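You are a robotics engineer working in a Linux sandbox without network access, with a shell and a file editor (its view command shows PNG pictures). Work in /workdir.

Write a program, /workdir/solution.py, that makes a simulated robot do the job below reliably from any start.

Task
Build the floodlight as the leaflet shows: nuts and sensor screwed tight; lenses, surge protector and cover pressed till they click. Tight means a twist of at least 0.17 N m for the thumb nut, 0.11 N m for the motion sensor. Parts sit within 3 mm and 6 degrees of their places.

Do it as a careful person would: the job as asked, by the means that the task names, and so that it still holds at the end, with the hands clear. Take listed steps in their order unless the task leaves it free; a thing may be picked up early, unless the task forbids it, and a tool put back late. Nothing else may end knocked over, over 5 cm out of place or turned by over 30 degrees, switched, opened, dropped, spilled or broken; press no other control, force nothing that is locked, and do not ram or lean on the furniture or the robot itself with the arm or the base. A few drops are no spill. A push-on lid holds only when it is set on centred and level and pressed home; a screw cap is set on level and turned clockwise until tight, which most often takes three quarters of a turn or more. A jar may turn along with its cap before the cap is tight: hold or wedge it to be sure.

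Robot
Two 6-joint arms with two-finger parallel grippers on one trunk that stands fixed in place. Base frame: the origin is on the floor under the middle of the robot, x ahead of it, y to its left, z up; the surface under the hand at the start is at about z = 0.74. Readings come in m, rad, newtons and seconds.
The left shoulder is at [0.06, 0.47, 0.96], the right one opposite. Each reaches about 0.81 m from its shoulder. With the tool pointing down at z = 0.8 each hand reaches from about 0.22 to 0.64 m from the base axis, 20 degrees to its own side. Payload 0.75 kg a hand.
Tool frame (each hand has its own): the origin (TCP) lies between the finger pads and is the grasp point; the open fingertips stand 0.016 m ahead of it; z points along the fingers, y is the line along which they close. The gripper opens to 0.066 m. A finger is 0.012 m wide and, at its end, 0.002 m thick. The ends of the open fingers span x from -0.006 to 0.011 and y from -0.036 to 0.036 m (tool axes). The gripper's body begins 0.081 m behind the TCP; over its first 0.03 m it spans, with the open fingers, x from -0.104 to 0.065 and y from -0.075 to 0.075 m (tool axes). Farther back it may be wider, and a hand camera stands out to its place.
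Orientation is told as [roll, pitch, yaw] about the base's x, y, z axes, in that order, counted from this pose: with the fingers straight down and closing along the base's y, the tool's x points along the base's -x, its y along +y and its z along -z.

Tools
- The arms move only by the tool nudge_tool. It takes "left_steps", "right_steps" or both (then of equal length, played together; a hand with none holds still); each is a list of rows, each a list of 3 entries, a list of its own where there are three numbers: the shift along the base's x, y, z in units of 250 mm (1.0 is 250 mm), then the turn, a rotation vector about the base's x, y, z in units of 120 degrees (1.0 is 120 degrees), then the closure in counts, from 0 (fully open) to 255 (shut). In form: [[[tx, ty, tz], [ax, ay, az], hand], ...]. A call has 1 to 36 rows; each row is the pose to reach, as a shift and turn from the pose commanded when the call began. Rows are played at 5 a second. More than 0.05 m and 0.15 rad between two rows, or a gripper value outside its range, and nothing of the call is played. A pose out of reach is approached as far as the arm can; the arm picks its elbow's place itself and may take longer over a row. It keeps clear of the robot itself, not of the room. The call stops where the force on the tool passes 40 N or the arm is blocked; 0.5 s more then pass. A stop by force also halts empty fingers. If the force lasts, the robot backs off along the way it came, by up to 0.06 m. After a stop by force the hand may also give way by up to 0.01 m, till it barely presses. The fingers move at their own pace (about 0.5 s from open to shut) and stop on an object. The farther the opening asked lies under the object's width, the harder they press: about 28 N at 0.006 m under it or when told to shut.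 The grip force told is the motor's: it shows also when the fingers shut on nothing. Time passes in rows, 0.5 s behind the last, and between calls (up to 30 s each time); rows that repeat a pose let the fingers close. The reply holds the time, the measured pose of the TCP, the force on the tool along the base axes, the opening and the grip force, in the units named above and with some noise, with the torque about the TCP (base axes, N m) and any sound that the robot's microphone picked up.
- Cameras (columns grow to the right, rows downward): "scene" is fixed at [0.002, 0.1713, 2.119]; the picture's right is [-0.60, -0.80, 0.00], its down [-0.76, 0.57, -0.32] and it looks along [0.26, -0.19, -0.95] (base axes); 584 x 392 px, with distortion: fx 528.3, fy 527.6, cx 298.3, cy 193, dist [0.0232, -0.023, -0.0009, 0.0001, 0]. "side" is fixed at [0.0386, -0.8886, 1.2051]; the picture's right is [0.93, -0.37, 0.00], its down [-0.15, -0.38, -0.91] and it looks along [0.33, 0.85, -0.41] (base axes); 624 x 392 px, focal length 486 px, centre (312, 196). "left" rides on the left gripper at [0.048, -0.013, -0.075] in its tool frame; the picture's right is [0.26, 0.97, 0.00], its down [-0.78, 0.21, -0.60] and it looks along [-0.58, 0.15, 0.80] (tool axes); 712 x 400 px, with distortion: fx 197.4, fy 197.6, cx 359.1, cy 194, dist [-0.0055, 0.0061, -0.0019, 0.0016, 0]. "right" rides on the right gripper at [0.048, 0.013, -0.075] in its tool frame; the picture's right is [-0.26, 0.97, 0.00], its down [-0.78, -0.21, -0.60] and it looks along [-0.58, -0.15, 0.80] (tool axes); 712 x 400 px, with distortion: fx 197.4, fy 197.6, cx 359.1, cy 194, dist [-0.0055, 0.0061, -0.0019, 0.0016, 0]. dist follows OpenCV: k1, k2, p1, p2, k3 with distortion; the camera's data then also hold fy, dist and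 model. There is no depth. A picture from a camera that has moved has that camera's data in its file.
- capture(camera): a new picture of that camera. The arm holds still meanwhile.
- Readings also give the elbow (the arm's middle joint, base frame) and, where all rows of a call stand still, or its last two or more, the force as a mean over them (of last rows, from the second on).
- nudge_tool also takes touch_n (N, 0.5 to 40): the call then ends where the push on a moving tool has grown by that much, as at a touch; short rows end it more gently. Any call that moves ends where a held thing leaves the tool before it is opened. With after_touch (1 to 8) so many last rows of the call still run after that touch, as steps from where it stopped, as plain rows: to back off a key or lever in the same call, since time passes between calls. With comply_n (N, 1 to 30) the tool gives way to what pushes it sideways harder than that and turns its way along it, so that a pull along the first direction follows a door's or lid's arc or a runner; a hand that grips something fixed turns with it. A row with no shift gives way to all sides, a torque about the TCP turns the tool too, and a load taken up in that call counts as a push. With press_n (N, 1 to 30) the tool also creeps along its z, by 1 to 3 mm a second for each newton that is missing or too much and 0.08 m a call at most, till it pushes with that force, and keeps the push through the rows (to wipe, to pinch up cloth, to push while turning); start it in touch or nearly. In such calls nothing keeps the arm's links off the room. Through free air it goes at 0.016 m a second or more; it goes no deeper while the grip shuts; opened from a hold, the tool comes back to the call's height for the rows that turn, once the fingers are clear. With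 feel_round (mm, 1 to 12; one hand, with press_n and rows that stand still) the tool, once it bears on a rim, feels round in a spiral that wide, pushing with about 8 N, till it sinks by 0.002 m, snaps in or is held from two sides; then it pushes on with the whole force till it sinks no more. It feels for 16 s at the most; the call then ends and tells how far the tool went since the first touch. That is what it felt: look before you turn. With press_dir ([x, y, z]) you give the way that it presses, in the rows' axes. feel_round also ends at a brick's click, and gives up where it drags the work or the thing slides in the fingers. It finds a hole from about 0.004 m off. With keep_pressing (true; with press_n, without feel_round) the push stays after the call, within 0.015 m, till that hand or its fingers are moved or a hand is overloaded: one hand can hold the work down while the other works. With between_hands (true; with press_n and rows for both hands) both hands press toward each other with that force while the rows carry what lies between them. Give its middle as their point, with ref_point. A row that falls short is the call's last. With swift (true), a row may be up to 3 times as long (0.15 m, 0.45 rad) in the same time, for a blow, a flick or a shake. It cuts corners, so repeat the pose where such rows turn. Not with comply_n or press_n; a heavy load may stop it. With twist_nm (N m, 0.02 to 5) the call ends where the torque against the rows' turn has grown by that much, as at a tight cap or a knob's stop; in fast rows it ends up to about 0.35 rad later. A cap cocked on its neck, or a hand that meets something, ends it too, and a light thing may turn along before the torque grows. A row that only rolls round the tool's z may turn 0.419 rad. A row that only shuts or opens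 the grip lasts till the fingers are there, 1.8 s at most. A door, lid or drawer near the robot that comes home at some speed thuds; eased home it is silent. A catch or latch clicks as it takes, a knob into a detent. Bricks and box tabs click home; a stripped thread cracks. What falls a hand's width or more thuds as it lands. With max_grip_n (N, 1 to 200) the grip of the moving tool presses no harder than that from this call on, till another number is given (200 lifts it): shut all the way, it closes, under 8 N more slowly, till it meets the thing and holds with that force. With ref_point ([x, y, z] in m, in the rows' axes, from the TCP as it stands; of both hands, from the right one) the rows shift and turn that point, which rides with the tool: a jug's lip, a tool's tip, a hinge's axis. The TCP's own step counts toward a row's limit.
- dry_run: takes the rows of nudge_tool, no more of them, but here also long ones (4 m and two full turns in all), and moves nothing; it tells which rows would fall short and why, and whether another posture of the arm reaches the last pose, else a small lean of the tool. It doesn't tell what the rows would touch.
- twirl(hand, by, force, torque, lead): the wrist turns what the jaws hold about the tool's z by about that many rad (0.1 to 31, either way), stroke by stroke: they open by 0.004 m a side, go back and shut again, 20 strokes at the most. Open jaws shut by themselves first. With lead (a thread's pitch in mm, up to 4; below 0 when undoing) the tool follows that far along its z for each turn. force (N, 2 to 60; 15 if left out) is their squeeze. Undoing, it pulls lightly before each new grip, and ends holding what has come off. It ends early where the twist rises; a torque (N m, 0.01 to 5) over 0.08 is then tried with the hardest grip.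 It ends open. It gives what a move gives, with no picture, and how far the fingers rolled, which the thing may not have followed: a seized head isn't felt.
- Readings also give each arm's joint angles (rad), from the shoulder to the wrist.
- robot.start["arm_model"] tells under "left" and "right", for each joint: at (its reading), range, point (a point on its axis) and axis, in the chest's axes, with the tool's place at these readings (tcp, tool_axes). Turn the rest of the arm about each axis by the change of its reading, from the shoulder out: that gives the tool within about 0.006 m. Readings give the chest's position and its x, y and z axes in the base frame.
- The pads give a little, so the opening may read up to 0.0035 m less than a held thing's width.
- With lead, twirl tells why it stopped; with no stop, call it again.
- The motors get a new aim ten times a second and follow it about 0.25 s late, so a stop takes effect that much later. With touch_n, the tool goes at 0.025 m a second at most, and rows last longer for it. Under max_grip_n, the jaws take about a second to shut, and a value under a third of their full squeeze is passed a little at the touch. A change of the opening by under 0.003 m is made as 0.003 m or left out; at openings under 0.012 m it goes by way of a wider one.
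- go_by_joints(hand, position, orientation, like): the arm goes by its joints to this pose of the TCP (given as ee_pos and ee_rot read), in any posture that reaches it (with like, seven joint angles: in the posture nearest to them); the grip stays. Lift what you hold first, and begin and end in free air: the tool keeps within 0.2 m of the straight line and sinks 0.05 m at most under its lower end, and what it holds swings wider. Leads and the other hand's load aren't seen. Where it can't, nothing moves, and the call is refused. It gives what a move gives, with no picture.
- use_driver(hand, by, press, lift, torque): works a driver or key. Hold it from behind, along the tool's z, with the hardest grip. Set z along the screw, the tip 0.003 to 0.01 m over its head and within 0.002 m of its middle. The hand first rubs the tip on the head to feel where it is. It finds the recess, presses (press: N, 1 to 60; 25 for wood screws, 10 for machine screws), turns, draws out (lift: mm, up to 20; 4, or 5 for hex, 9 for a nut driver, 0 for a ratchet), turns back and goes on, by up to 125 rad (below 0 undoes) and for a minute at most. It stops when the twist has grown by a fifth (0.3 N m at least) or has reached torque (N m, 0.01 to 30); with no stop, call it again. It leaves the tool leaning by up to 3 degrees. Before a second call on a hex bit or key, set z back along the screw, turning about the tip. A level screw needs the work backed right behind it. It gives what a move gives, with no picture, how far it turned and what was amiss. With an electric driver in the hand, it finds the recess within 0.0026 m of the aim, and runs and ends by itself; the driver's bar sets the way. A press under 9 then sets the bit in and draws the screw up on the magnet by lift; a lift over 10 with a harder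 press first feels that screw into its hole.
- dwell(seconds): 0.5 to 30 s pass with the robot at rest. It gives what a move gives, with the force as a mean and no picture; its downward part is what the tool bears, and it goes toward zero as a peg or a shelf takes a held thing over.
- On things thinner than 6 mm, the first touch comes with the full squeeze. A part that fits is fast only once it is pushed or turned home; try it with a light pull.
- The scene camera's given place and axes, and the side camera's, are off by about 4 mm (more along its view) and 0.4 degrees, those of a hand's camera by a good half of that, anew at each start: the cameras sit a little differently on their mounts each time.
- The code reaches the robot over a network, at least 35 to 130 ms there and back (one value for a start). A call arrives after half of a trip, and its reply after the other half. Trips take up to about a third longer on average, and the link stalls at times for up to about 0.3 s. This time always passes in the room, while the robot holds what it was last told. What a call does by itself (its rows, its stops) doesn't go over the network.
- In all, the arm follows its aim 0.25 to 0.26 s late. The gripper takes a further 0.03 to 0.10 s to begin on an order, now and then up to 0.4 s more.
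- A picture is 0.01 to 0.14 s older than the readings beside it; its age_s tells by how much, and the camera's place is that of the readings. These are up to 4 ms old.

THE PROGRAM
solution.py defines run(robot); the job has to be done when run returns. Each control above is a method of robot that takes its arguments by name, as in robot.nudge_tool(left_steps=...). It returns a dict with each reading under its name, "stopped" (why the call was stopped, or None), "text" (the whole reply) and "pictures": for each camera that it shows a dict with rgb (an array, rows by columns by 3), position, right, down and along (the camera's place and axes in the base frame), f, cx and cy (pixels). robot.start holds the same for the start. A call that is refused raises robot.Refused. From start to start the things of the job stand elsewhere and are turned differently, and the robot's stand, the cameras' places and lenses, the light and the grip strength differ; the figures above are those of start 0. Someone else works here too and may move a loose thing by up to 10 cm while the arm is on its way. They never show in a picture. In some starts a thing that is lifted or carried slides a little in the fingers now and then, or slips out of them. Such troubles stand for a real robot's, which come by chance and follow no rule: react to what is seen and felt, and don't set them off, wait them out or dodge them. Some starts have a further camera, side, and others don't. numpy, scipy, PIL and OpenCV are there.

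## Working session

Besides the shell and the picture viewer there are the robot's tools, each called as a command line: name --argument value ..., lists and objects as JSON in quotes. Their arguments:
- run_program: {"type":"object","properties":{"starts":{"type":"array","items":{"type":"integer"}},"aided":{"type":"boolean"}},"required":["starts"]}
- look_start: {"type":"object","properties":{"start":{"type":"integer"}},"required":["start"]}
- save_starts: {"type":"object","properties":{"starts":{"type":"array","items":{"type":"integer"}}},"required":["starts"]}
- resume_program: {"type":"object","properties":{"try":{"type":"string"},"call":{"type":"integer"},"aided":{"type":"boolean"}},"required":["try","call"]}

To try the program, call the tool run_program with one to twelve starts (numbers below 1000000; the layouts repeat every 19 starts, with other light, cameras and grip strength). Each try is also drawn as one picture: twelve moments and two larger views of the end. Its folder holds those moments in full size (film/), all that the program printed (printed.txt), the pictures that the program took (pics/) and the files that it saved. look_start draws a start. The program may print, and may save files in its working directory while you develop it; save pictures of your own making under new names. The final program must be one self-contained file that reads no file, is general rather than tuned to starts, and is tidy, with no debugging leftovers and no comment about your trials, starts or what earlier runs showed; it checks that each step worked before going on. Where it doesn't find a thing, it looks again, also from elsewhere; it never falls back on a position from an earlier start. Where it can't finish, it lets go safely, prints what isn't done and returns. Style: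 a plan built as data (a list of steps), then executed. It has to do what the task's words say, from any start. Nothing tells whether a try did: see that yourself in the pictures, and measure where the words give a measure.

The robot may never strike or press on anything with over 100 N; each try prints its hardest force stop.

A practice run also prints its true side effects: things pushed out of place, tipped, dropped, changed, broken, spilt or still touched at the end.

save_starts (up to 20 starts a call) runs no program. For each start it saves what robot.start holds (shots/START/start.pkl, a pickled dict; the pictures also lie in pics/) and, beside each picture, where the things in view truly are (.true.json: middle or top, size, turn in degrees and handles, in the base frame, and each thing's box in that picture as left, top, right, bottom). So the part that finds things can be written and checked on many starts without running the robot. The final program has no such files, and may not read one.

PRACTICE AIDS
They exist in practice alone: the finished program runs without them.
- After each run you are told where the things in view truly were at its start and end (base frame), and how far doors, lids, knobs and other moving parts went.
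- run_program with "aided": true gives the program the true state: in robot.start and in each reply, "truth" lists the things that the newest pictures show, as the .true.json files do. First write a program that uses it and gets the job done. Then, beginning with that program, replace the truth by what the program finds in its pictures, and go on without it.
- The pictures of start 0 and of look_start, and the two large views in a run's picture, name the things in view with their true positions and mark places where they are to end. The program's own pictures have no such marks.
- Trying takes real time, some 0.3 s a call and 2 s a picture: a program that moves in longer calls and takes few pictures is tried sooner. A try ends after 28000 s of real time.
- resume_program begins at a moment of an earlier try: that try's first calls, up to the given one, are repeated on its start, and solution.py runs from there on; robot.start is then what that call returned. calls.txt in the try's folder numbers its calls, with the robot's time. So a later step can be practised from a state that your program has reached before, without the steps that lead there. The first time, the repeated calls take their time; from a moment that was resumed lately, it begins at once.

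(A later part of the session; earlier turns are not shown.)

```bash
cd /workdir; cat src/a_geom.py src/b_shapes.py src/e_plan.py
```

```text
"""Builds the floodlight in the order of its leaflet.

The fixed camera tells roughly where things lie. Each hand camera then fits edge models to what it
sees: the floodlight's body and the fingers calibrate the arm, and the part in the fingers tells how
it is held. The soft joints are steered one by one across their friction.

Lengths are millimetres, angles radians and poses 4 x 4 matrices. A part's frame has its origin in
the middle of its underside, z up and y along its longer side.
"""
import itertools
from dataclasses import dataclass, field

import cv2
import numpy as np
from scipy.spatial import ConvexHull
from scipy.spatial.transform import Rotation

DEG = np.pi / 180
TABLE = 740.0
UP = np.array([0.0, 0.0, 1.0])


class Trouble(Exception):
    """A step has not worked."""


# ---------------------------------------------------------------------------------------- geometry

def pose(shift=(0, 0, 0), turn=(0, 0, 0)):
    """The pose with that origin and that rotation vector or matrix."""
    result = np.eye(4)
    turn = np.array(turn, float)
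    result[:3, :3] = turn if turn.ndim == 2 else cv2.Rodrigues(turn)[0]
    result[:3, 3] = shift
    return result


def level(x, y, z, yaw=0.0):
    return pose((x, y, z), (0, 0, yaw))


def raised(frame, height):
    return level(0, 0, height) @ frame


def inverse(frame):
    return pose(-frame[:3, 3] @ frame[:3, :3], frame[:3, :3].T)


def carry(frame, points):
    return np.asarray(points) @ frame[:3, :3].T + frame[:3, 3]


def rotation_vector(matrix):
    return Rotation.from_matrix(matrix[:3, :3]).as_rotvec()


def twist(frame):
    """A pose as six numbers: its shift and its rotation vector."""
    return np.r_[frame[:3, 3], rotation_vector(frame)]


def untwist(six):
    return pose(six[:3], six[3:])


def difference(goal, start):
    """The shift and the turn from one pose to another, along the base's axes."""
    return np.r_[goal[:3, 3] - start[:3, 3], rotation_vector(goal[:3, :3] @ start[:3, :3].T)]


def heading(frame):
    return np.arctan2(frame[1, 0], frame[0, 0])


def wrapped(angle):
    return (angle + np.pi) % (2 * np.pi) - np.pi


def slant(frame):
    return np.arccos(np.clip(frame[2, 2], -1, 1))


def apart(first, second):
    """The distance between two poses as seen from above."""
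    return np.linalg.norm(first[:2, 3] - second[:2, 3])


def unit(vectors):
    return vectors / (np.linalg.norm(vectors, axis=-1, keepdims=True) + 1e-12)


def spread(x, y, z, roll, pitch, yaw):
    """The covariance of a twist from its deviations in millimetres and degrees."""
    return np.diag([x, y, z, roll * DEG, pitch * DEG, yaw * DEG]) ** 2


FINGERS_DOWN = pose(turn=(0, np.pi, 0))


# ------------------------------------------------------------------------------------------ shapes

def line_samples(start, end, step):
    start, end = np.array(start, float), np.array(end, float)
    count = int(np.linalg.norm(end - start) / step + 0.5)
    shares = (np.arange(count)[:, None] + 0.5) / max(count, 1)
    return start + shares * (end - start), np.tile(unit(end - start), (count, 1))


def circle_samples(centre, radius, height, step):
    angles = np.linspace(0, 2 * np.pi, max(6, int(2 * np.pi * radius / step)), endpoint=False)
    cos, sin = np.cos(angles), np.sin(angles)
    return np.c_[centre + radius * np.c_[cos, sin], np.full(len(cos), height)], np.c_[-sin, cos, 0 * cos]


def slab_span(eye, rays, low, high):
    """Where rays enter and leave the room between parallel planes."""
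    first, second = (low - eye) / rays, (high - eye) / rays
    return np.minimum(first, second), np.maximum(first, second)


def tube_span(eye, rays, centre, radius):
    """Where rays enter and leave an endless upright tube."""
    offset = eye[:2] - centre
    square, linear = (rays[:, :2] ** 2).sum(1), rays[:, :2] @ offset
    under_root = linear ** 2 - square * (offset @ offset - radius ** 2)
    root = np.sqrt(np.maximum(under_root, 0))
    return np.where(under_root > 0, (-linear - root) / square, np.inf), (root - linear) / square


class Block:
    """An upright box (two half sizes) or cylinder (a radius), with its rough colours and its holes."""

    def __init__(self, centre, half, heights, top, side=None, holes=()):
        self.centre, self.half = np.array(centre, float), np.array(half, float)
        self.low, self.high = heights
        self.top = np.ones(3) * top
        self.side = self.top / 2 if side is None else np.ones(3) * side
        self.holes = holes

    def moved(self, x, y, z):
        holes = [(np.add(centre, (x, y)), radius) for centre, radius in self.holes]
        return Block(self.centre + (x, y), self.half, (self.low + z, self.high + z), self.top, self.side, holes)

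    def cast(self, eye, rays):
        """The depth and the colour at which each ray meets the block."""
        lid, floor = slab_span(eye[2], rays[:, 2], self.low, self.high)
        if self.half.ndim:
            near, far = slab_span(eye[:2], rays[:, :2], self.centre - self.half, self.centre + self.half)
            near, far = near.max(1), far.min(1)
        else:
            near, far = tube_span(eye, rays, self.centre, self.half)
        depth, on_top = np.maximum(near, lid), lid >= near
        depth[(depth > np.minimum(far, floor)) | (depth < 0)] = np.inf
        for centre, radius in self.holes:
            near, far = tube_span(eye, rays, np.array(centre), radius)
            inside = on_top & (near < lid) & (lid < far)
            depth[inside] = np.where(far < floor, far, np.inf)[inside]
            on_top &= ~inside
        return depth, np.where(on_top[:, None], self.top, self.side)

    def curves(self, eye, step):
        """Points and tangents on all that may show as an edge from the eye."""
        if self.half.ndim:
            corners = self.centre + self.half * [(1, 1), (-1, 1), (-1, -1), (1, -1)]
        else:
            offset = eye[:2] - self.centre
            opening = np.arccos(min(1.0, self.half / np.linalg.norm(offset)))
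            angles = np.arctan2(offset[1], offset[0]) + np.array([-opening, opening])
            corners = self.centre + self.half * np.c_[np.cos(angles), np.sin(angles)]
        for corner in corners:
            yield line_samples((*corner, self.low), (*corner, self.high), step)
        for height in (self.high, self.low) if self.high - self.low > 1 else (self.high,):
            for centre, radius in self.holes:
                yield circle_samples(centre, radius, height, step)
            if self.half.ndim:
                for start, end in zip(corners, np.roll(corners, 1, 0)):
                    yield line_samples((*start, height), (*end, height), step)
            else:
                yield circle_samples(self.centre, self.half, height, step)


class Hull:
    """The convex hull of some corners: it hides what lies behind it, but has no edges to be fitted."""

    def __init__(self, corners, colour):
        self.planes, self.colour = ConvexHull(corners).equations, np.ones(3) * colour

    def cast(self, eye, rays):
        slopes = rays @ self.planes[:, :3].T + 1e-12
        depths = -(self.planes[:, :3] @ eye + self.planes[:, 3]) / slopes
        near, far = np.where(slopes < 0, depths, 0).max(1), np.where(slopes > 0, depths, np.inf).min(1)
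        return np.where(near < far, near, np.inf), np.tile(self.colour, (len(rays), 1))

    def curves(self, eye, step):
        return ()


def walls(centre, half, thickness, heights):
    """The four walls of a rim or a pocket."""
    (x, y), (depth, width), inset = centre, half, thickness / 2
    return [block for sign in (-1, 1) for block in (
        Block((x + sign * (depth - inset), y), (inset, width), heights, 135, 55),
        Block((x, y + sign * (width - inset)), (depth, inset), heights, 135, 55))]


def dome(radius, base, top, colour, layers):
    """Half an ellipsoid as a stack of discs."""
    angles = np.arange(1, layers + 1) / (layers + 1) * np.pi / 2
    return [Block((0, 0), radius * np.cos(a), (base, base + (top - base) * np.sin(a)), colour, colour)
            for a in angles]


def finger_corners(opening):
    """The corners of each finger in the tool's frame."""
    corners = [(x, y, 17) for x in (-2.5, 11) for y in (-0.7, 3.5)]
    corners += [(-14.5, -0.7, -56), (-14.5, 30, -56), (25, -0.7, -40), (26, 30, -40)]
    return [(np.array(corners) + (0, opening / 2, 0)) * (1, side, 1) for side in (-1, 1)]


def finger_shape(opening):
    """Both fingers and their roots in the tool's frame."""
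    outline = (-15, -53), (-15, -90), (33, -90), (33, -48), (26, -39)
    roots = [[(x, side * (y + opening / 2), z) for x, z in outline for y in (-0.7, 48)] for side in (-1, 1)]
    return [Hull(corners, 42) for corners in finger_corners(opening) + roots]


WOOD, IVORY = np.array([130.0, 98.0, 72.0]), (220, 212, 198)
ROW_X, STUD_Y, LENS_PITCH = -37.0, 88.0, 30.0
FLOOR_Z, PAD_Z, STUD_Z, POCKET_Z, BOSS_Z = 23.0, 33.0, 50.0, 29.0, 31.0

MAT_SHAPE = [Block((0, 0), (100, 160), (2.9, 3), (62, 95, 72), (62, 95, 72))]
BODY_SHAPE = [
    Block((0, 0), (75, 125), (18, FLOOR_Z), 115, 55),
    Block((ROW_X, 0), (15.75, 99.8), (FLOOR_Z, PAD_Z), 225, 90),
    Block((38, -72), 10.9, (FLOOR_Z, BOSS_Z), 45, 42),
    Block((38, -72), 5, (BOSS_Z, 40), 45, 45),
    *[Block((ROW_X, y), 2.9, (PAD_Z, STUD_Z - 1), 160, 160) for y in (-STUD_Y, STUD_Y)],
    *walls((0, 0), (75, 125), 2.5, (FLOOR_Z, 27.1)),
    *walls((38, 68.2), (20.7, 37.8), 1.8, (FLOOR_Z, POCKET_Z)),
    *walls((38, 6.1), (14.9, 14.9), 2.2, (FLOOR_Z, POCKET_Z)),
    Hull(list(itertools.product((-74, 74), (-124, 124), (3, 18))), 55),
    Hull(list(itertools.product((28, 48), (125, 144), (8, 26))), 55),
]
BOARD_SHAPE = [Block((0, 0), (22.1, 100.1), (0, 3), 240, 170, [((0, y), 3.3) for y in (-STUD_Y, STUD_Y)])]
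PLATE_SHAPE = [Block((0, 0), (20, 100), (0, 6), 70, 32,
                     [((0, y), 3.2) for y in (-STUD_Y, STUD_Y)]
                     + [((0, n * LENS_PITCH), 10) for n in range(-2, 3)])]
NUT_SHAPE = [Block((0, 0), 12, (4, 13), (220, 165, 40), (110, 70, 12), [((0, 0), 3)])]
LENS_SHAPE = [Block((0, 0), 9.5, (0, 6), 120, 120), Block((0, 0), 12, (6, 15.5), (215, 222, 220), 150),
              *dome(12, 15.5, 18, (215, 222, 220), 2)]
SURGE_SHAPE = [Block((0, 0), (12, 12), (0, 24), (58, 92, 155), (35, 55, 100))]
DRIVER_SHAPE = [Block((0, 0), (18, 35), (0, 22), 235, 130)]
COVER_SHAPE = [Block((0, 0), (24, 60.5), (0, 30), 165, 85)]
SENSOR_SHAPE = [Block((0, 0), 15.5, (0, 14), 38, 32), Block((0, 0), 13.5, (14, 16), IVORY, IVORY),
                *dome(13.5, 15.5, 29.3, IVORY, 8)]


# -------------------------------------------------------------------------------------------- plan

@dataclass(eq=False)
class Kind:
    """A kind of part; the fingers close across its width."""
    name: str
    shape: list
    size: tuple         # width, length, height
    tips: float         # how far over its underside the fingertips hold it
    turns: int          # how many turns about its upright axis leave it the same
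    rest: float = 0.0   # how far over the table it waits


ROUND = 24
BOARD = Kind("diode board", BOARD_SHAPE, (44, 200, 3), -4.0, 2, rest=16)
PLATE = Kind("lens plate", PLATE_SHAPE, (40, 200, 6), -1.5, 2, rest=16)
NUT = Kind("thumb nut", NUT_SHAPE, (24.5, 24.5, 13), 3.5, ROUND)
LENS = Kind("lens", LENS_SHAPE, (24, 24, 18), 8.0, ROUND)
SURGE = Kind("surge protector", SURGE_SHAPE, (24, 24, 24), 10.0, 4)
DRIVER = Kind("lamp driver", DRIVER_SHAPE, (36, 70, 22), 9.0, 2)
COVER = Kind("gear cover", COVER_SHAPE, (48, 121, 30), 12.0, 2)
SENSOR = Kind("motion sensor", SENSOR_SHAPE, (31, 31, 29), 3.5, ROUND)


@dataclass(eq=False)
class Step:
    """One part to be put on the body."""
    kind: Kind
    seat: tuple         # where its underside ends, in the body's frame
    entry: float        # the height at which it meets what guides it
    fastening: str      # "lay", "press" or "screw"
    amount: float = 0   # the greatest push in newtons, or the twist in newton metres


PLAN = [
    Step(BOARD, (ROW_X, 0, PAD_Z), STUD_Z, "lay"),
    Step(PLATE, (ROW_X, 0, PAD_Z + 3), STUD_Z, "lay"),
    *[Step(NUT, (ROW_X, y, PAD_Z + 9), STUD_Z, "screw", 0.17) for y in (STUD_Y, -STUD_Y)],
    *[Step(LENS, (ROW_X, n * LENS_PITCH, PAD_Z + 3), PAD_Z + 9, "press", 26) for n in range(-2, 3)],
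    Step(SURGE, (38, 6, FLOOR_Z), POCKET_Z, "press", 26),
    Step(DRIVER, (38, 68, FLOOR_Z), POCKET_Z, "lay"),
    Step(COVER, (38, 48.5, FLOOR_Z), FLOOR_Z + 24, "press", 26),
    Step(SENSOR, (38, -72, BOSS_Z), BOSS_Z + 9.5, "screw", 0.11),
]


@dataclass(eq=False)
class Thing:
    """A part where it was last seen."""
    kind: Kind
    pose: np.ndarray

    def distance(self, points):
        """How far these points are from it."""
        local, size = carry(inverse(self.pose), points), np.array(self.kind.size)
        radius = size[0] / 2 * (self.kind.turns == ROUND)
        aside = np.linalg.norm(np.maximum(np.abs(local[:, :2]) - size[:2] / 2 + radius, 0), axis=1) - radius
        return np.maximum(aside, local[:, 2] - size[2])
```

```bash
cd /workdir; cat src/c_vision.py src/d_arm.py
```

```text
# ------------------------------------------------------------------------------------------ vision

CHANNELS = np.array([[1 / 3, 1 / 3, 1 / 3], [1.2, -1.2, 0], [0.6, 0.6, -1.2]])


@dataclass
class Edges:
    """Samples on the visible edges of a shape."""
    points: np.ndarray      # in the shape's frame
    pixels: np.ndarray
    normals: np.ndarray     # across the edge, in the picture
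    contrast: np.ndarray    # the change of the channels that is expected along the normal
    slopes: np.ndarray      # pixels along the normal for each part of the shape's twist


@dataclass
class Fit:
    """Where a shape was found, how surely, and which share of its edges the picture bears out."""
    pose: np.ndarray
    covariance: np.ndarray
    score: float


def sample(image, pixels):
    grid = pixels.reshape(len(pixels), -1, 2).astype(np.float32)
    values = cv2.remap(image, grid, None, cv2.INTER_LINEAR, borderMode=cv2.BORDER_REPLICATE)
    return values.reshape(pixels.shape[:-1] + image.shape[2:])


class View:
    """A picture with its camera. A scene is a list of (shape, pose) pairs."""

    def __init__(self, picture):
        axes = np.array([picture["right"], picture["down"], picture["along"]]).T
        self.pose = pose(np.array(picture["position"]) * 1000, rotation_vector(axes))
        self.focal = np.array([picture["f"], picture.get("fy", picture["f"])])
        self.centre = np.array([picture["cx"], picture["cy"]])
        self.distortion = picture.get("dist", np.zeros(5))
        self.rgb = np.asarray(picture["rgb"], np.float32)
        self.channels = (self.rgb @ CHANNELS.T).astype(np.float32)
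        self.foreground = []

    def project(self, points):
        local = carry(inverse(self.pose), points)
        depth = np.maximum(local[..., 2], 1e-3)
        x, y = np.clip(local[..., 0] / depth, -3, 3), np.clip(local[..., 1] / depth, -3, 3)
        (k1, k2, p1, p2, k3), r = self.distortion, x * x + y * y
        gain = 1 + r * (k1 + r * (k2 + r * k3))
        return self.centre + self.focal * np.stack([x * gain + 2 * p1 * x * y + p2 * (r + 2 * x * x),
                                                    y * gain + 2 * p2 * x * y + p1 * (r + 2 * y * y)], -1)

    def shows(self, pixels):
        return ((pixels > 4) & (pixels < np.array(self.rgb.shape[1::-1]) - 5)).all(-1)

    def cast(self, scene, rays):
        """The depth and the colour that the scene has along each ray."""
        depth, colour = np.full(len(rays), np.inf), np.tile(WOOD, (len(rays), 1))
        for shape, frame in scene:
            eye, local = carry(inverse(frame), self.pose[:3, 3]), rays @ frame[:3, :3] + 1e-12
            for solid in shape:
                own_depth, own_colour = solid.cast(eye, local)
                nearer = own_depth < depth
                depth[nearer], colour[nearer] = own_depth[nearer], own_colour[nearer]
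        return depth, colour

    def edges(self, shape, frame, scene):
        """The edges that the shape should show at that pose among the other things."""
        eye = carry(inverse(frame), self.pose[:3, 3])
        step = 4 * np.linalg.norm(eye) / self.focal[0]
        points, tangents = map(np.vstack, zip(*[c for solid in shape for c in solid.curves(eye, step)]))
        seen = self.shows(self.project(carry(frame, points)))
        points, tangents = points[seen], tangents[seen]
        across = unit(np.cross(points - eye, tangents))
        pixels = self.project(carry(frame, points))
        motion = np.stack([self.project(carry(frame, points + d)) - pixels for d in np.eye(3) / 20], -1) * 20
        normals = unit(np.einsum("nij,nj->ni", motion, tangents))[:, ::-1] * (1, -1)
        normals *= np.sign(np.einsum("ni,nij,nj->n", normals, motion, across))[:, None]
        slopes = np.einsum("ni,nij->nj", normals, motion)
        rays = np.vstack([unit(points - eye) + side * across for side in (3e-4, -3e-4)]) @ frame[:3, :3].T
        depth, colour = self.cast([(shape, frame), *scene, *self.foreground], rays)
        contrast = (colour[:len(points)] - colour[len(points):]) @ CHANNELS.T
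        keep = depth.reshape(2, -1).min(0) > np.linalg.norm(points - eye, axis=1) - 1.2
        keep &= np.linalg.norm(contrast, axis=1) > 12
        return Edges(points[keep], pixels[keep], normals[keep], contrast[keep],
                     np.c_[slopes, np.cross(points, slopes)][keep])

    def measure(self, edges, reach):
        """How far along its normal each edge really lies, and how strong it is."""
        steps = np.arange(-reach - 1.5, reach + 1.6, 0.5)
        normals = edges.normals[:, None, None]
        pixels = (edges.pixels[:, None, None] + normals * steps[:, None, None]
                  + normals[..., ::-1] * (1, -1) * np.array([[-1.5], [-0.5], [0.5], [1.5]]))
        profile = np.einsum("nsc,nc->ns", sample(self.channels, pixels).mean(2), unit(edges.contrast))
        rise = (profile[:, 4:] + profile[:, 3:-1] - profile[:, 1:-3] - profile[:, :-4]) / 3
        before, here, after, steps = rise[:, :-2], rise[:, 1:-1], rise[:, 2:], steps[3:-3]
        peaks = np.where((here >= before) & (here > after), np.maximum(here, 0), 0)
        offsets = steps + 0.25 * np.clip((before - after) / np.minimum(before - 2 * here + after, -1e-6), -1, 1)
        best = np.arange(len(peaks)), (peaks * np.exp(-(steps / reach) ** 2)).argmax(1)
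        return offsets[best], peaks[best]

    def search(self, edges, frame, covariance, blur):
        """The twist, drawn from that covariance, under which the edges suit the picture best."""
        random = np.random.default_rng(0)
        chosen = random.permutation(len(edges.points))[:250]
        points, wanted = edges.points[chosen], unit(edges.contrast[chosen])
        wanted = np.c_[wanted * edges.normals[chosen, :1], wanted * edges.normals[chosen, 1:]]
        weights = np.minimum(np.linalg.norm(edges.contrast[chosen], axis=1), 120)
        mean = np.zeros(6)
        for sigma in np.geomspace(blur, 1.0, int(3 + blur)):
            smooth = cv2.GaussianBlur(self.channels, (0, 0), sigma) * (sigma / 8)
            twists = random.multivariate_normal(mean, covariance, 600)
            moved = points @ Rotation.from_rotvec(-twists[:, 3:]).as_matrix() + twists[:, None, :3]
            pixels = self.project(carry(frame, moved))
            rise = np.concatenate([sample(cv2.Sobel(smooth, -1, *d), pixels) for d in ((1, 0), (0, 1))], -1)
            best = twists[np.argsort(np.tanh((rise * wanted).sum(2) / 14) @ weights)[-40:]]
            mean, covariance = best.mean(0), 1.3 * np.cov(best.T)
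        return mean

    def fit(self, shape, frame, covariance, scene=()):
        """Finds a shape near the expected pose; the covariance is that of a twist in its own frame."""
        edges = self.edges(shape, frame, scene)
        if len(edges.points) < 8:
            return Fit(frame, covariance, 0.0)
        doubt = np.sqrt(np.einsum("ni,ij,nj->n", edges.slopes, covariance, edges.slopes).mean())
        change = self.search(edges, frame, covariance, min(0.7 * doubt, 7)) if doubt > 2 else np.zeros(6)
        prior = np.linalg.inv(covariance)
        for reach in (4, 3, 2, 2):
            edges = self.edges(shape, frame @ untwist(change), scene)
            if len(edges.points) < 8:
                return Fit(frame, covariance, 0.0)
            offsets, strength = self.measure(edges, reach)
            misses = offsets
            for _ in range(6):
                weights = 1.5 * strength ** 2 / (strength ** 2 + 100) / (1 + (4 * misses / reach) ** 2)
                information = prior + edges.slopes.T @ (edges.slopes * weights[:, None])
                step = np.linalg.solve(information, edges.slopes.T @ (weights * offsets) - prior @ change)
                misses = offsets - edges.slopes @ step
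            change = change + step
        borne_out = np.clip(strength / 6 - 0.3, 0, 1) * np.clip(2 - 1.5 * np.abs(misses), 0, 1)
        score = np.average(borne_out, weights=np.minimum(np.linalg.norm(edges.contrast, axis=1), 80))
        return Fit(frame @ untwist(change), np.linalg.inv(information), score)


# --------------------------------------------------------------------------------------------- arm

JOINTS = [0, 1, 3, 4, 5, 6]
STIFFNESS = np.array([43e3, 265e3, 227e3, 78e3, 37e3, 10.4e3])      # N mm for each radian
ERROR_SIZES = np.r_[np.array([1.5, 0.4, 0.4, 3.5, 3.5, 3.5]) * DEG,  # the joints' zeros
                    8, 8, 2.5,                                       # the arm's place
                    2.5, 2.5, 2.5, np.full(3, 0.3 * DEG)]            # the camera's mount
FULL_OPENING, FINGER_REACH, WRIST_LENGTH, WRIST_REACH = 66.1, 16.0, 200.0, 592.0


class Arm:
    """One arm with its camera. Poses are true ones, as far as the calibration knows them."""

    def __init__(self, robot, name):
        self.robot, self.name = robot, name
        model, chest = robot.start["arm_model"][name], np.array(robot.start["chest position"])
        self.zero = np.array(model["at"])[JOINTS]
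        self.axes = unit(np.array(model["axis"])[JOINTS])
        self.pivots = (np.array(model["point"])[JOINTS] + chest) * 1000
        self.zero_tool = pose((model["tcp"] + chest) * 1000, rotation_vector(np.array(model["tool_axes"]).T))
        self.mount = inverse(self.zero_tool) @ View(robot.start["pictures"][name]).pose
        self.errors, self.covariance = np.zeros(len(ERROR_SIZES)), np.diag(ERROR_SIZES ** 2)
        self.joints = self.zero     # as they are read
        self.aim = self.zero        # as they are meant to be
        self.command = self.zero    # as they are told to be: ahead of the aim by sag, friction and load
        self.opening, self.closure = FULL_OPENING, 0
        self.sounds = ""
        self.read(robot.start)

    # kinematics

    def forward(self, joints):
        """The tool's pose and its Jacobian for these joint angles."""
        frame, axes, pivots = np.eye(4), [], []
        for axis, pivot, angle in zip(self.axes, self.pivots, joints - self.zero):
            axes.append(frame[:3, :3] @ axis)
            pivots.append(carry(frame, pivot))
            turn = cv2.Rodrigues(axis * angle)[0]
            frame = frame @ pose(pivot - turn @ pivot, turn)
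        tool = frame @ self.zero_tool
        return tool, np.c_[np.cross(axes, tool[:3, 3] - pivots), axes].T

    def tool_at(self, joints, errors):
        return pose(errors[6:9]) @ self.forward(joints + errors[:6])[0]

    def camera_at(self, errors):
        return self.tool_at(self.joints, errors) @ self.mount @ untwist(errors[9:])

    @property
    def tool(self):
        return self.tool_at(self.joints, self.errors)

    def stretch(self, tool):
        """The way from the shoulder to the wrist."""
        return carry(tool, (0, 0, -WRIST_LENGTH)) - self.pivots[1] - self.errors[6:9]

    def roll(self, tool):
        """How far the hand is turned from its middle position, anticlockwise as seen from above."""
        x, y, _ = self.stretch(tool)
        return wrapped(heading(tool @ FINGERS_DOWN) - np.arctan2(y, x))

    def reaches(self, tool):
        return 150 < np.linalg.norm(self.stretch(tool)) < WRIST_REACH and abs(self.roll(tool)) < 150 * DEG

    def within_reach(self, tool):
        """That pose, leaned towards the shoulder as far as the wrist needs it."""
        for _ in range(60):
            way = self.stretch(tool)
            if np.linalg.norm(way) < WRIST_REACH + 5:
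                break
            tool = pose(tool[:3, 3], cv2.Rodrigues(unit(np.cross(way, UP)) * DEG)[0] @ tool[:3, :3])
        return tool

    def solve(self, goal):
        """The joint readings at which the tool has that pose."""
        joints = self.zero.copy()
        (x, y, _), (start_x, start_y, _) = self.stretch(goal), self.stretch(self.zero_tool)
        joints[0] += self.axes[0, 2] * wrapped(np.arctan2(y, x) - np.arctan2(start_y, start_x))
        joints[5] += self.axes[5, 2] * (self.roll(goal) - self.roll(self.zero_tool))
        for _ in range(50):
            tool, jacobian = self.forward(joints)
            miss = difference(pose(-self.errors[6:9]) @ goal, tool)
            if np.abs(miss).max() < 1e-5:
                return joints - self.errors[:6]
            step = np.linalg.lstsq(jacobian, miss, rcond=None)[0]
            joints += step / max(1, 3 * np.abs(step).max())
        raise Trouble(f"the {self.name} arm doesn't reach {goal[:3, 3].round()}")

    # senses

    def read(self, reply):
        reading = Rotation.from_euler("xyz", reply[f"{self.name}_ee_rot"]).as_matrix()
        self.joints = np.array(reply[f"{self.name}_joint angles"])[JOINTS]
        self.refine_joints(pose(np.array(reply[f"{self.name}_ee_pos"]) * 1000, reading) @ FINGERS_DOWN)
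        self.opening = reply[f"{self.name}_gripper_width"] * 1000
        self.sounds += reply["text"]

    def refine_joints(self, reading):
        """The tool's pose is read more finely than the joints are."""
        weights = np.array([10, 10, 10, 3000, 3000, 3000])
        tool, jacobian = self.forward(self.joints)
        slopes, miss = jacobian * weights[:, None], difference(reading, tool) * weights
        self.joints = self.joints + np.linalg.solve(slopes.T @ slopes + 2e5 * np.eye(6), slopes.T @ miss)

    def look(self):
        view = View(self.robot.capture(camera=self.name)["pictures"][self.name])
        self.refine_joints(view.pose @ inverse(self.mount))
        view.pose, view.foreground = self.camera_at(self.errors), [(finger_shape(self.opening), self.tool)]
        return view

    def sighting(self, seen, frame, errors):
        """The twist between a sighting and the pose that these errors foretell, with its slopes."""
        def miss(trial):
            return twist(inverse(self.camera_at(trial) @ seen) @ frame)

        here = miss(errors)
        return here, np.array([(miss(errors + d) - here) / d.sum() for d in np.diag(ERROR_SIZES / 100)]).T

    def doubt(self, view, frame):
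        """The covariance of the place where something at that pose appears."""
        slopes = self.sighting(inverse(view.pose) @ frame, frame, self.errors)[1]
        return slopes @ self.covariance @ slopes.T

    def calibrate(self, view, fit, frame):
        """Learns the arm's errors from the fit of something that truly is at that pose."""
        seen, before = inverse(view.pose) @ fit.pose, self.errors
        self.covariance[6:9, 6:9] += np.diag([0.4, 0.4, 0.2]) ** 2
        noise = fit.covariance + spread(0.15, 0.15, 0.2, 0.12, 0.12, 0.08)
        for _ in range(3):
            miss, slopes = self.sighting(seen, frame, self.errors)
            gain = self.covariance @ slopes.T @ np.linalg.inv(slopes @ self.covariance @ slopes.T + noise)
            self.errors = before - gain @ (miss + slopes @ (before - self.errors))
        self.covariance = self.covariance - gain @ slopes @ self.covariance
        view.pose, view.foreground = self.camera_at(self.errors), [(finger_shape(self.opening), self.tool)]

    # motion

    def lead(self, joints, change):
        """How far the commands have to be ahead of the joints at the end of such a change."""
        load = 0.3 + 0.7 * np.linalg.norm(self.stretch(self.forward(joints)[0])[:2]) / WRIST_REACH
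        sag, friction = np.array([[0, 3 + 14 * load, 8, 0, 0, 0], [1.5, 14 * load, 6, 1, 2, 2]]) / 1000
        return friction * np.clip(change * 1000, -1, 1) - sag

    def anchor(self):
        """Makes the commanded pose known again; rows only count from it."""
        self.aim, self.command = self.joints, self.joints + self.lead(self.joints, np.zeros(6))
        tool = self.forward(self.command)[0] @ FINGERS_DOWN
        self.read(self.robot.go_by_joints(hand=self.name, position=(tool[:3, 3] / 1000).tolist(),
                                          orientation=Rotation.from_matrix(tool[:3, :3]).as_euler("xyz").tolist()))

    def play(self, commands, step=45.0, turn=0.125, rest=0, **options):
        """Leads the commanded pose along straight lines through these joint angles."""
        origin, rows = self.forward(self.command)[0], []
        for first, second in zip([self.command, *commands], commands):
            start, middle, end = (self.forward(joints)[0] for joints in (first, (first + second) / 2, second))
            angle = np.linalg.norm(difference(middle, start)[3:]) + np.linalg.norm(difference(end, middle)[3:])
            count = int(max(np.linalg.norm(end[:3, 3] - start[:3, 3]) / step, angle / turn)) + 1
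            for share in np.arange(1, count + 1) / count:
                tool = self.forward(first + share * (second - first))[0]
                tool[:3, 3] = start[:3, 3] + share * (end[:3, 3] - start[:3, 3])
                change = difference(tool, origin)
                rows.append([(change[:3] / 250).tolist(), (change[3:] / (120 * DEG)).tolist(), self.closure])
        rows += rows[-1:] * rest
        if len(rows) > 36 and len(commands) > 1:
            self.play(commands[:len(commands) // 2], step, turn, **options)
            return self.play(commands[len(commands) // 2:], step, turn, rest, **options)
        reply = self.robot.nudge_tool(**{f"{self.name}_steps": rows}, **options)
        self.read(reply)
        self.command = commands[-1]
        if reply["stopped"] or "out of reach" in reply["text"]:
            self.aim = self.command = self.joints
            raise Trouble(f"the {self.name} arm has stopped: {reply['stopped'] or 'out of reach'}")

    def move(self, *goals, **options):
        """Goes through free air along straight lines."""
        commands = []
        for goal in goals:
            before, self.aim = self.aim, self.solve(self.within_reach(goal))
            commands.append(self.aim + self.lead(self.aim, self.aim - before))
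        self.play(commands, **options)

    def travel(self, goal, height):
        """Goes to a pose with the tool at least that high on its way across."""
        self.move(*[raised(tool, height - tool[2, 3]) for tool in (self.tool, goal) if tool[2, 3] < height - 3],
                  goal, rest=1)

    def miss(self, goal, point):
        """The way that a point of the tool's frame still has to go: x, y, z and the turn about z."""
        return difference(goal @ pose(point), self.tool @ pose(point))[[0, 1, 2, 5]]

    def steer(self, goal, point, step=4.0, force=0.0, gain=0.7):
        """One small step of that point: the shoulder sets its height, the wrist all else."""
        jacobian = self.forward(self.joints + self.errors[:6])[1]
        jacobian[:3] += np.cross(jacobian[3:].T, self.tool[:3, :3] @ point).T
        slopes, miss = jacobian[[0, 1, 2, 5]], self.miss(goal, point)
        wanted = np.linalg.solve(slopes[:, [1, 3, 4, 5]], np.clip(miss * (gain, gain, 1, gain), -step, step))
        change = np.zeros(6)
        change[1] = self.joints[1] + wanted[0] - self.aim[1]
        change[3:] = wanted[1:] + np.linalg.solve(slopes[[0, 1, 3], 3:], slopes[[0, 1, 3], 1]) * (wanted[0] - change[1])
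        self.aim = self.aim + change
        lead = self.lead(self.aim, np.eye(6)[1] * (wanted[0] + force))
        self.play([self.aim + lead - force * jacobian[2] / STIFFNESS], step=5, rest=int(force > 0))
        return self.miss(goal, point)

    def settle(self, goal, point, aside, upright, tries=8):
        """Steers till the point is within these distances."""
        miss = self.miss(goal, point)
        for _ in range(tries):
            if max(np.linalg.norm(miss[:2]), abs(miss[3]) * 80) < aside and abs(miss[2]) < upright:
                break
            miss = self.steer(goal, point, 6)

    def open(self, width, rest=1, **options):
        self.closure = int(255 * np.clip(1 - width / FULL_OPENING, 0, 1))
        self.play([self.command], rest=rest, **options)
```

```bash
cd /workdir; cat src/g_job.py; cat build.py lg
```

```text
# --------------------------------------------------------------------------------------------- job

CARRY_HEIGHT = TABLE + 75
LEANS = np.array([0, 5, -5, 10, -10, 15, -15, 22, -22, 30, -30]) * DEG


def grasp(kind, lean):
    """The tool's pose in the frame of the part that it holds."""
    contact = level(0, 0, kind.tips + 4 + 5 * abs(lean), np.pi / 2) @ pose(turn=(0, lean, 0))
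    return contact @ FINGERS_DOWN @ pose((0, 0, 4 - FINGER_REACH))


def hand_points(opening):
    """Points on the outside of the fingers and on the gripper's body, in the tool's frame."""
    fingers = [(x, side * (opening / 2 + 3 + 0.37 * back), FINGER_REACH - back)
               for back in (0, 8, 16, 30, 50) for x in (-6 - back / 10, 2, 11 + back / 4) for side in (-1, 1)]
    housing = [(65, 18, -85), (57, 18, -81), (24, 75, -81), (-24, 75, -81), (26, 59, -55), (-26, 59, -55),
               (-60, 30, -95), (-104, 30, -100), (-104, 30, -140), (80, 40, -130), (24, 75, -110), (-24, 75, -110)]
    return np.array(fingers + [(x, side * y, z) for x, y, z in housing for side in (-1, 1)])


def platform_distance(points):
    """How far these points keep off the platform that the arms stand on."""
    return np.maximum(points[:, 0] - 178, points[:, 2] - 845).min()


@dataclass
class Approach:
    """A way for a hand to be at a part."""
    cost: float
    arm: Arm
    lean: float
    frame: np.ndarray   # the part's pose, turned to suit the hand


class Job:
    """What is known of the table, and the skills that work on it."""

    def __init__(self, robot):
        self.robot = robot
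        self.arms = [Arm(robot, "left"), Arm(robot, "right")]
        self.arm = None
        self.body = self.leaflet = None
        self.loose, self.done = [], []
        self.held = None    # the part in the fingers, with its pose in the tool's frame

    def use(self, arm):
        """Only one arm is over the table at a time."""
        if self.arm not in (arm, None):
            self.park(self.arm)
        self.arm = arm

    def park(self, arm):
        side = np.sign(arm.pivots[1, 1])
        arm.travel(level(300, 600 * side, TABLE + 270, 0.4 * side) @ FINGERS_DOWN, TABLE + 170)

    def landmark(self):
        """The body with what has been built on it."""
        return MAT_SHAPE + BODY_SHAPE + [solid.moved(*step.seat) for step in self.done for solid in step.kind.shape]

    def sight_body(self, view):
        scene = [(self.held.kind.shape, self.arm.tool @ self.held.pose)] if self.held else []
        doubt = self.arm.doubt(view, self.body.pose) + spread(1.2, 1.2, 1, 0.3, 0.3, 0.4)
        fit = view.fit(self.landmark(), self.body.pose, doubt, scene)
        if fit.score > 0.55:
            self.arm.calibrate(view, fit, self.body.pose)
        return fit.score > 0.55

    def calibrate(self, arm):
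        """Looks at the body in several postures."""
        self.use(arm)
        side, seen = np.sign(arm.pivots[1, 1]), 0
        for x, y, z, yaw, lean in ((-70, 60, 150, -30, 0), (-20, 60, 95, -100, 0), (20, 50, 90, -165, 0),
                                   (-50, 70, 85, -50, -28), (-60, 20, 85, 25, 0)):
            goal = level(x, y * side, z, yaw * side * DEG) @ pose(turn=(0, lean * DEG, 0)) @ FINGERS_DOWN
            arm.move(self.body.pose @ goal, rest=2)
            seen += self.sight_body(arm.look())
        if seen < 3:
            raise Trouble(f"the {arm.name} hand doesn't see the body")

    def obstacles(self):
        built = [Thing(step.kind, self.body.pose @ level(*step.seat)) for step in self.done]
        return [self.body, *built, *self.loose]

    def approach(self, arm, kind, frame, lean, gap):
        """The best way for that arm to be at a part, with its fingers that far off its sides."""
        hand = hand_points(kind.size[0] + 2 * gap)
        others = [thing for thing in self.obstacles() if thing.distance(frame[None, :3, 3]) > 3]
        best = Approach(np.inf, arm, lean, frame)
        for yaw in np.arange(kind.turns) * 2 * np.pi / kind.turns:
            turned = frame @ level(0, 0, 0, yaw)
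            tool = turned @ grasp(kind, lean)
            if not arm.reaches(raised(tool, 15)):
                continue
            points = carry(tool, hand)
            if platform_distance(points) < 40 and min(platform_distance(points) + 3, platform_distance(
                    carry(arm.forward(arm.solve(tool))[0], hand))) < 7:
                continue
            room = min([thing.distance(points).min() for thing in others] + [self.leaflet.distance(points).min() / 2 - 4])
            cost = (abs(lean) / (5 * DEG) + arm.roll(tool) ** 2 + max(0, 10 - room) ** 2 / 5
                    + 2 * (np.linalg.norm(arm.stretch(tool)) / WRIST_REACH) ** 6)
            if cost < best.cost:
                best = Approach(cost, arm, lean, turned)
        return best

    def route(self, thing, target, leans):
        """The best pair of approaches that takes a part to a pose in one grasp."""
        pairs = [(self.approach(arm, thing.kind, thing.pose, lean, 6), self.approach(arm, thing.kind, target, lean, 3))
                 for arm in self.arms for lean in leans]
        return min(pairs, key=lambda pair: pair[0].cost + pair[1].cost)

    def free_spot(self, thing, arm):
        """A clear place on the table that both arms reach."""
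        outline = np.array(list(itertools.product((-0.5, 0.5), np.linspace(-0.5, 0.5, 7), (0,)))) * thing.kind.size
        others = [other for other in self.obstacles() if other is not thing] + [Thing(MAT, self.body.pose)]
        spots = [level(x, y, TABLE) for x in range(235, 400, 10) for y in range(-90, 91, 10)]
        spots = [spot for spot in spots if all(a.reaches(spot @ raised(FINGERS_DOWN, 45)) for a in self.arms)]
        return max(spots, key=lambda spot: min(other.distance(carry(spot, outline)).min() + 15 * (other.kind is MAT)
                                               for other in others))

    def find(self, kind, frame, reach, turn):
        view = self.arm.look()
        fit = view.fit(kind.shape, frame, spread(reach, reach, 1, 0.3, 0.3, turn if kind.turns < ROUND else 0.01))
        if fit.score < 0.5:
            raise Trouble(f"the {kind.name} isn't where it was seen")
        return level(*fit.pose[:3, 3], heading(fit.pose))

    def pick(self, thing, approach):
        arm, kind, hold = approach.arm, thing.kind, grasp(thing.kind, approach.lean)
        width, length, height = kind.size
        self.use(arm)
        arm.closure = 0
        arm.travel(raised(approach.frame @ hold @ pose((length / 8, 0, 0)), 50 + length / 4), CARRY_HEIGHT + 25)
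        frame = self.find(kind, approach.frame, 9, 7)
        arm.closure = int(255 * max(0, 1 - (width + 13) / FULL_OPENING))
        arm.move(raised(frame @ hold, height - kind.tips + 9), step=25, rest=1)
        frame = self.find(kind, level(*frame[:2, 3], approach.frame[2, 3], heading(frame)), 1.5, 1)
        arm.move(raised(frame @ hold, 4), step=7)
        arm.settle(frame @ hold, (0, 0, 12), 0.8, 1)
        arm.open(0, rest=2, max_grip_n=200)
        self.loose.remove(thing)
        self.held = Thing(kind, inverse(arm.tool) @ frame)
        self.check_grip()
        x, _, z = self.held.pose[:3, 3]
        self.held.pose = pose((x, 0, z), inverse(hold)[:3, :3])

    def check_grip(self):
        if not -5 < self.arm.opening - self.held.kind.size[0] < 2:
            raise Trouble(f"the {self.held.kind.name} isn't in the fingers")

    def sight_part(self, view):
        """Sees how the part sits in the fingers."""
        kind, tool = self.held.kind, self.arm.tool
        doubt = spread(0.4, 1.5, 1.0, 2.5, 0.5, 0.5 if kind.turns < ROUND else 0.01)
        fit = view.fit(kind.shape, tool @ self.held.pose, doubt, [(self.landmark(), self.body.pose)])
        if fit.score > 0.5:
            self.held.pose = inverse(tool) @ fit.pose
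        return fit.score > 0.5

    def bring(self, frame):
        goal = frame @ inverse(self.held.pose)
        self.arm.travel(goal, CARRY_HEIGHT + goal[2, 3] - frame[2, 3])
        self.check_grip()

    def part(self):
        return self.arm.tool @ self.held.pose

    def holding(self, frame):
        """The tool's pose that has the part at that pose, and the part's place in the tool's frame."""
        return frame @ inverse(self.held.pose), self.held.pose[:3, 3]

    def release(self):
        self.arm.open(self.held.kind.size[0] + 7, rest=2)
        self.arm.move(raised(self.arm.tool, self.held.kind.size[2] + 15), step=12)
        self.held = None

    def put_down(self, frame):
        self.bring(raised(frame, 12))
        self.arm.settle(*self.holding(raised(frame, -1)), 3, 2, 5)
        self.loose.append(Thing(self.held.kind, frame))
        self.release()

    def fetch(self, step):
        """Takes up a part in a grasp that suits its seat; gives the seat's pose, turned to suit the hand."""
        seat = self.body.pose @ level(*step.seat)
        leans = LEANS[:3] if step.fastening == "screw" else LEANS[:7]
        for _ in range(2):
            things = [thing for thing in self.loose if thing.kind is step.kind]
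            routes = [(thing, *self.route(thing, seat, leans)) for thing in things]
            thing, start, end = min(routes, key=lambda route: route[1].cost + route[2].cost)
            if start.cost + end.cost < 22:
                self.pick(thing, start)
                return end.frame
            start, end = self.route(thing, self.free_spot(thing, None), LEANS)
            self.pick(thing, start)
            self.put_down(end.frame)
        raise Trouble(f"no hand can take the {step.kind.name} to its seat")

    def sight(self):
        view = self.arm.look()
        if not (self.sight_body(view) and self.sight_part(view)):
            raise Trouble(f"the {self.held.kind.name} and its seat aren't seen")

    def align(self, step, seat):
        depth = step.entry - step.seat[2]
        self.bring(raised(seat, depth + 22))
        self.sight()
        self.arm.move(self.holding(raised(seat, depth + 8))[0], step=6)
        self.sight()
        self.arm.settle(*self.holding(raised(seat, depth + 3)), 0.5, 2.5)
        height = np.inf
        for _ in range(12):
            before, height = height, -self.arm.steer(*self.holding(seat))[2]
            if height < 0.7 or height < depth - 2 and before - height < 0.7:
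                break

    def lay(self, step, seat):
        self.release()

    def press(self, step, seat):
        for force in (6, 12, 18, 24):
            if "click" in self.arm.sounds:
                break
            self.arm.steer(*self.holding(seat), force=force, gain=0)
        self.arm.steer(self.arm.tool, (0, 0, 0))
        self.release()

    def screw(self, step, seat):
        arm = self.arm
        for grip in (12, 12, 12, 12, 12, 18, 28):
            arm.open(0, max_grip_n=grip)
            for _ in range(6):
                turn = min(1.5, arm.roll(arm.tool) + 150 * DEG)
                if turn < 0.2:
                    break
                change = np.eye(6)[5] * -turn * np.sign(arm.axes[5, 2])
                arm.aim = arm.aim + change
                arm.play([arm.command + change], turn=0.4, rest=1)
                say('turn', turn, grip, CUR['grip'], 'lag', (arm.command - arm.joints) * 1000, CUR['T'], twist(inverse(seat) @ self.part())[:3], true_of(step.kind, seat))
            if abs(arm.command[5] - arm.joints[5]) > 0.02:
                arm.sounds += "X"
            arm.open(step.kind.size[0] + 8)
            if arm.sounds.count("X") > 1:
                break
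            change = np.eye(6)[5] * 280 * DEG * np.sign(arm.axes[5, 2])
            arm.aim = arm.aim + change
            arm.play([arm.command + change], turn=0.4)
        self.release()

    def carry_out(self, step):
        seat = self.fetch(step)
        self.arm.sounds = ""
        self.align(step, seat)
        getattr(self, step.fastening)(step, seat)
        self.arm.look()
        self.done.append(step)


MAT = Kind("mat", MAT_SHAPE, (200, 320, 3), 0, 2)
BODY = Kind("body", BODY_SHAPE, (150, 270, 27), 0, 1)
LEAFLET = Kind("leaflet", [], (600, 430, 120), 0, 1)


def run(robot):
    job = Job(robot)
    for arm in job.arms:
        arm.anchor()
        job.park(arm)
    job.survey()
    for arm in job.arms[::-1]:
        job.calibrate(arm)
    for step in PLAN:
        job.carry_out(step)
    job.use(None)
"""build.py [final] | [until=N] [from=RUN:STEP] [extra=FILE]"""
import sys,glob,pickle
o=dict((a.split('=')+[1])[:2] for a in sys.argv[1:])
s=''.join(open(f).read() for f in sorted(glob.glob('/workdir/src/*.py')))
if 'final' not in o:
    res=None
    if 'from' in o:
        run,step=o['from'].split(':'); d=glob.glob(f'/workdir/runs/{run}*')[0]
        l=[l for l in pickle.load(open(d+'/log.pkl','rb')) if l['kind']=='state' and l['step']==int(step)][0]; res=pickle.dumps(l['state']); print('resume',d,'at call',l['n'])
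    s+=open('/workdir/dev/hooks.py').read()+f"RESUME={res!r}\nUNTIL={o.get('until',99)}\n"
    if 'extra' in o: s+=open(o['extra']).read()
open('/workdir/solution.py','w').write(s); compile(s,'s','exec')
#!/bin/bash
# lg RUN [from-step] [to-step] [grep -v pattern]
sed -e 's/  */ /g' -e 's/\[ /[/g' runs/$1*/log.txt | awk -v a="STEP ${2} " -v b="STEP ${3:-99} " -v all="$2" 'all==""||index($0,a){p=1} index($0,b){exit} p' | grep -Ev "${4:- mv }" | cut -c1-330
```

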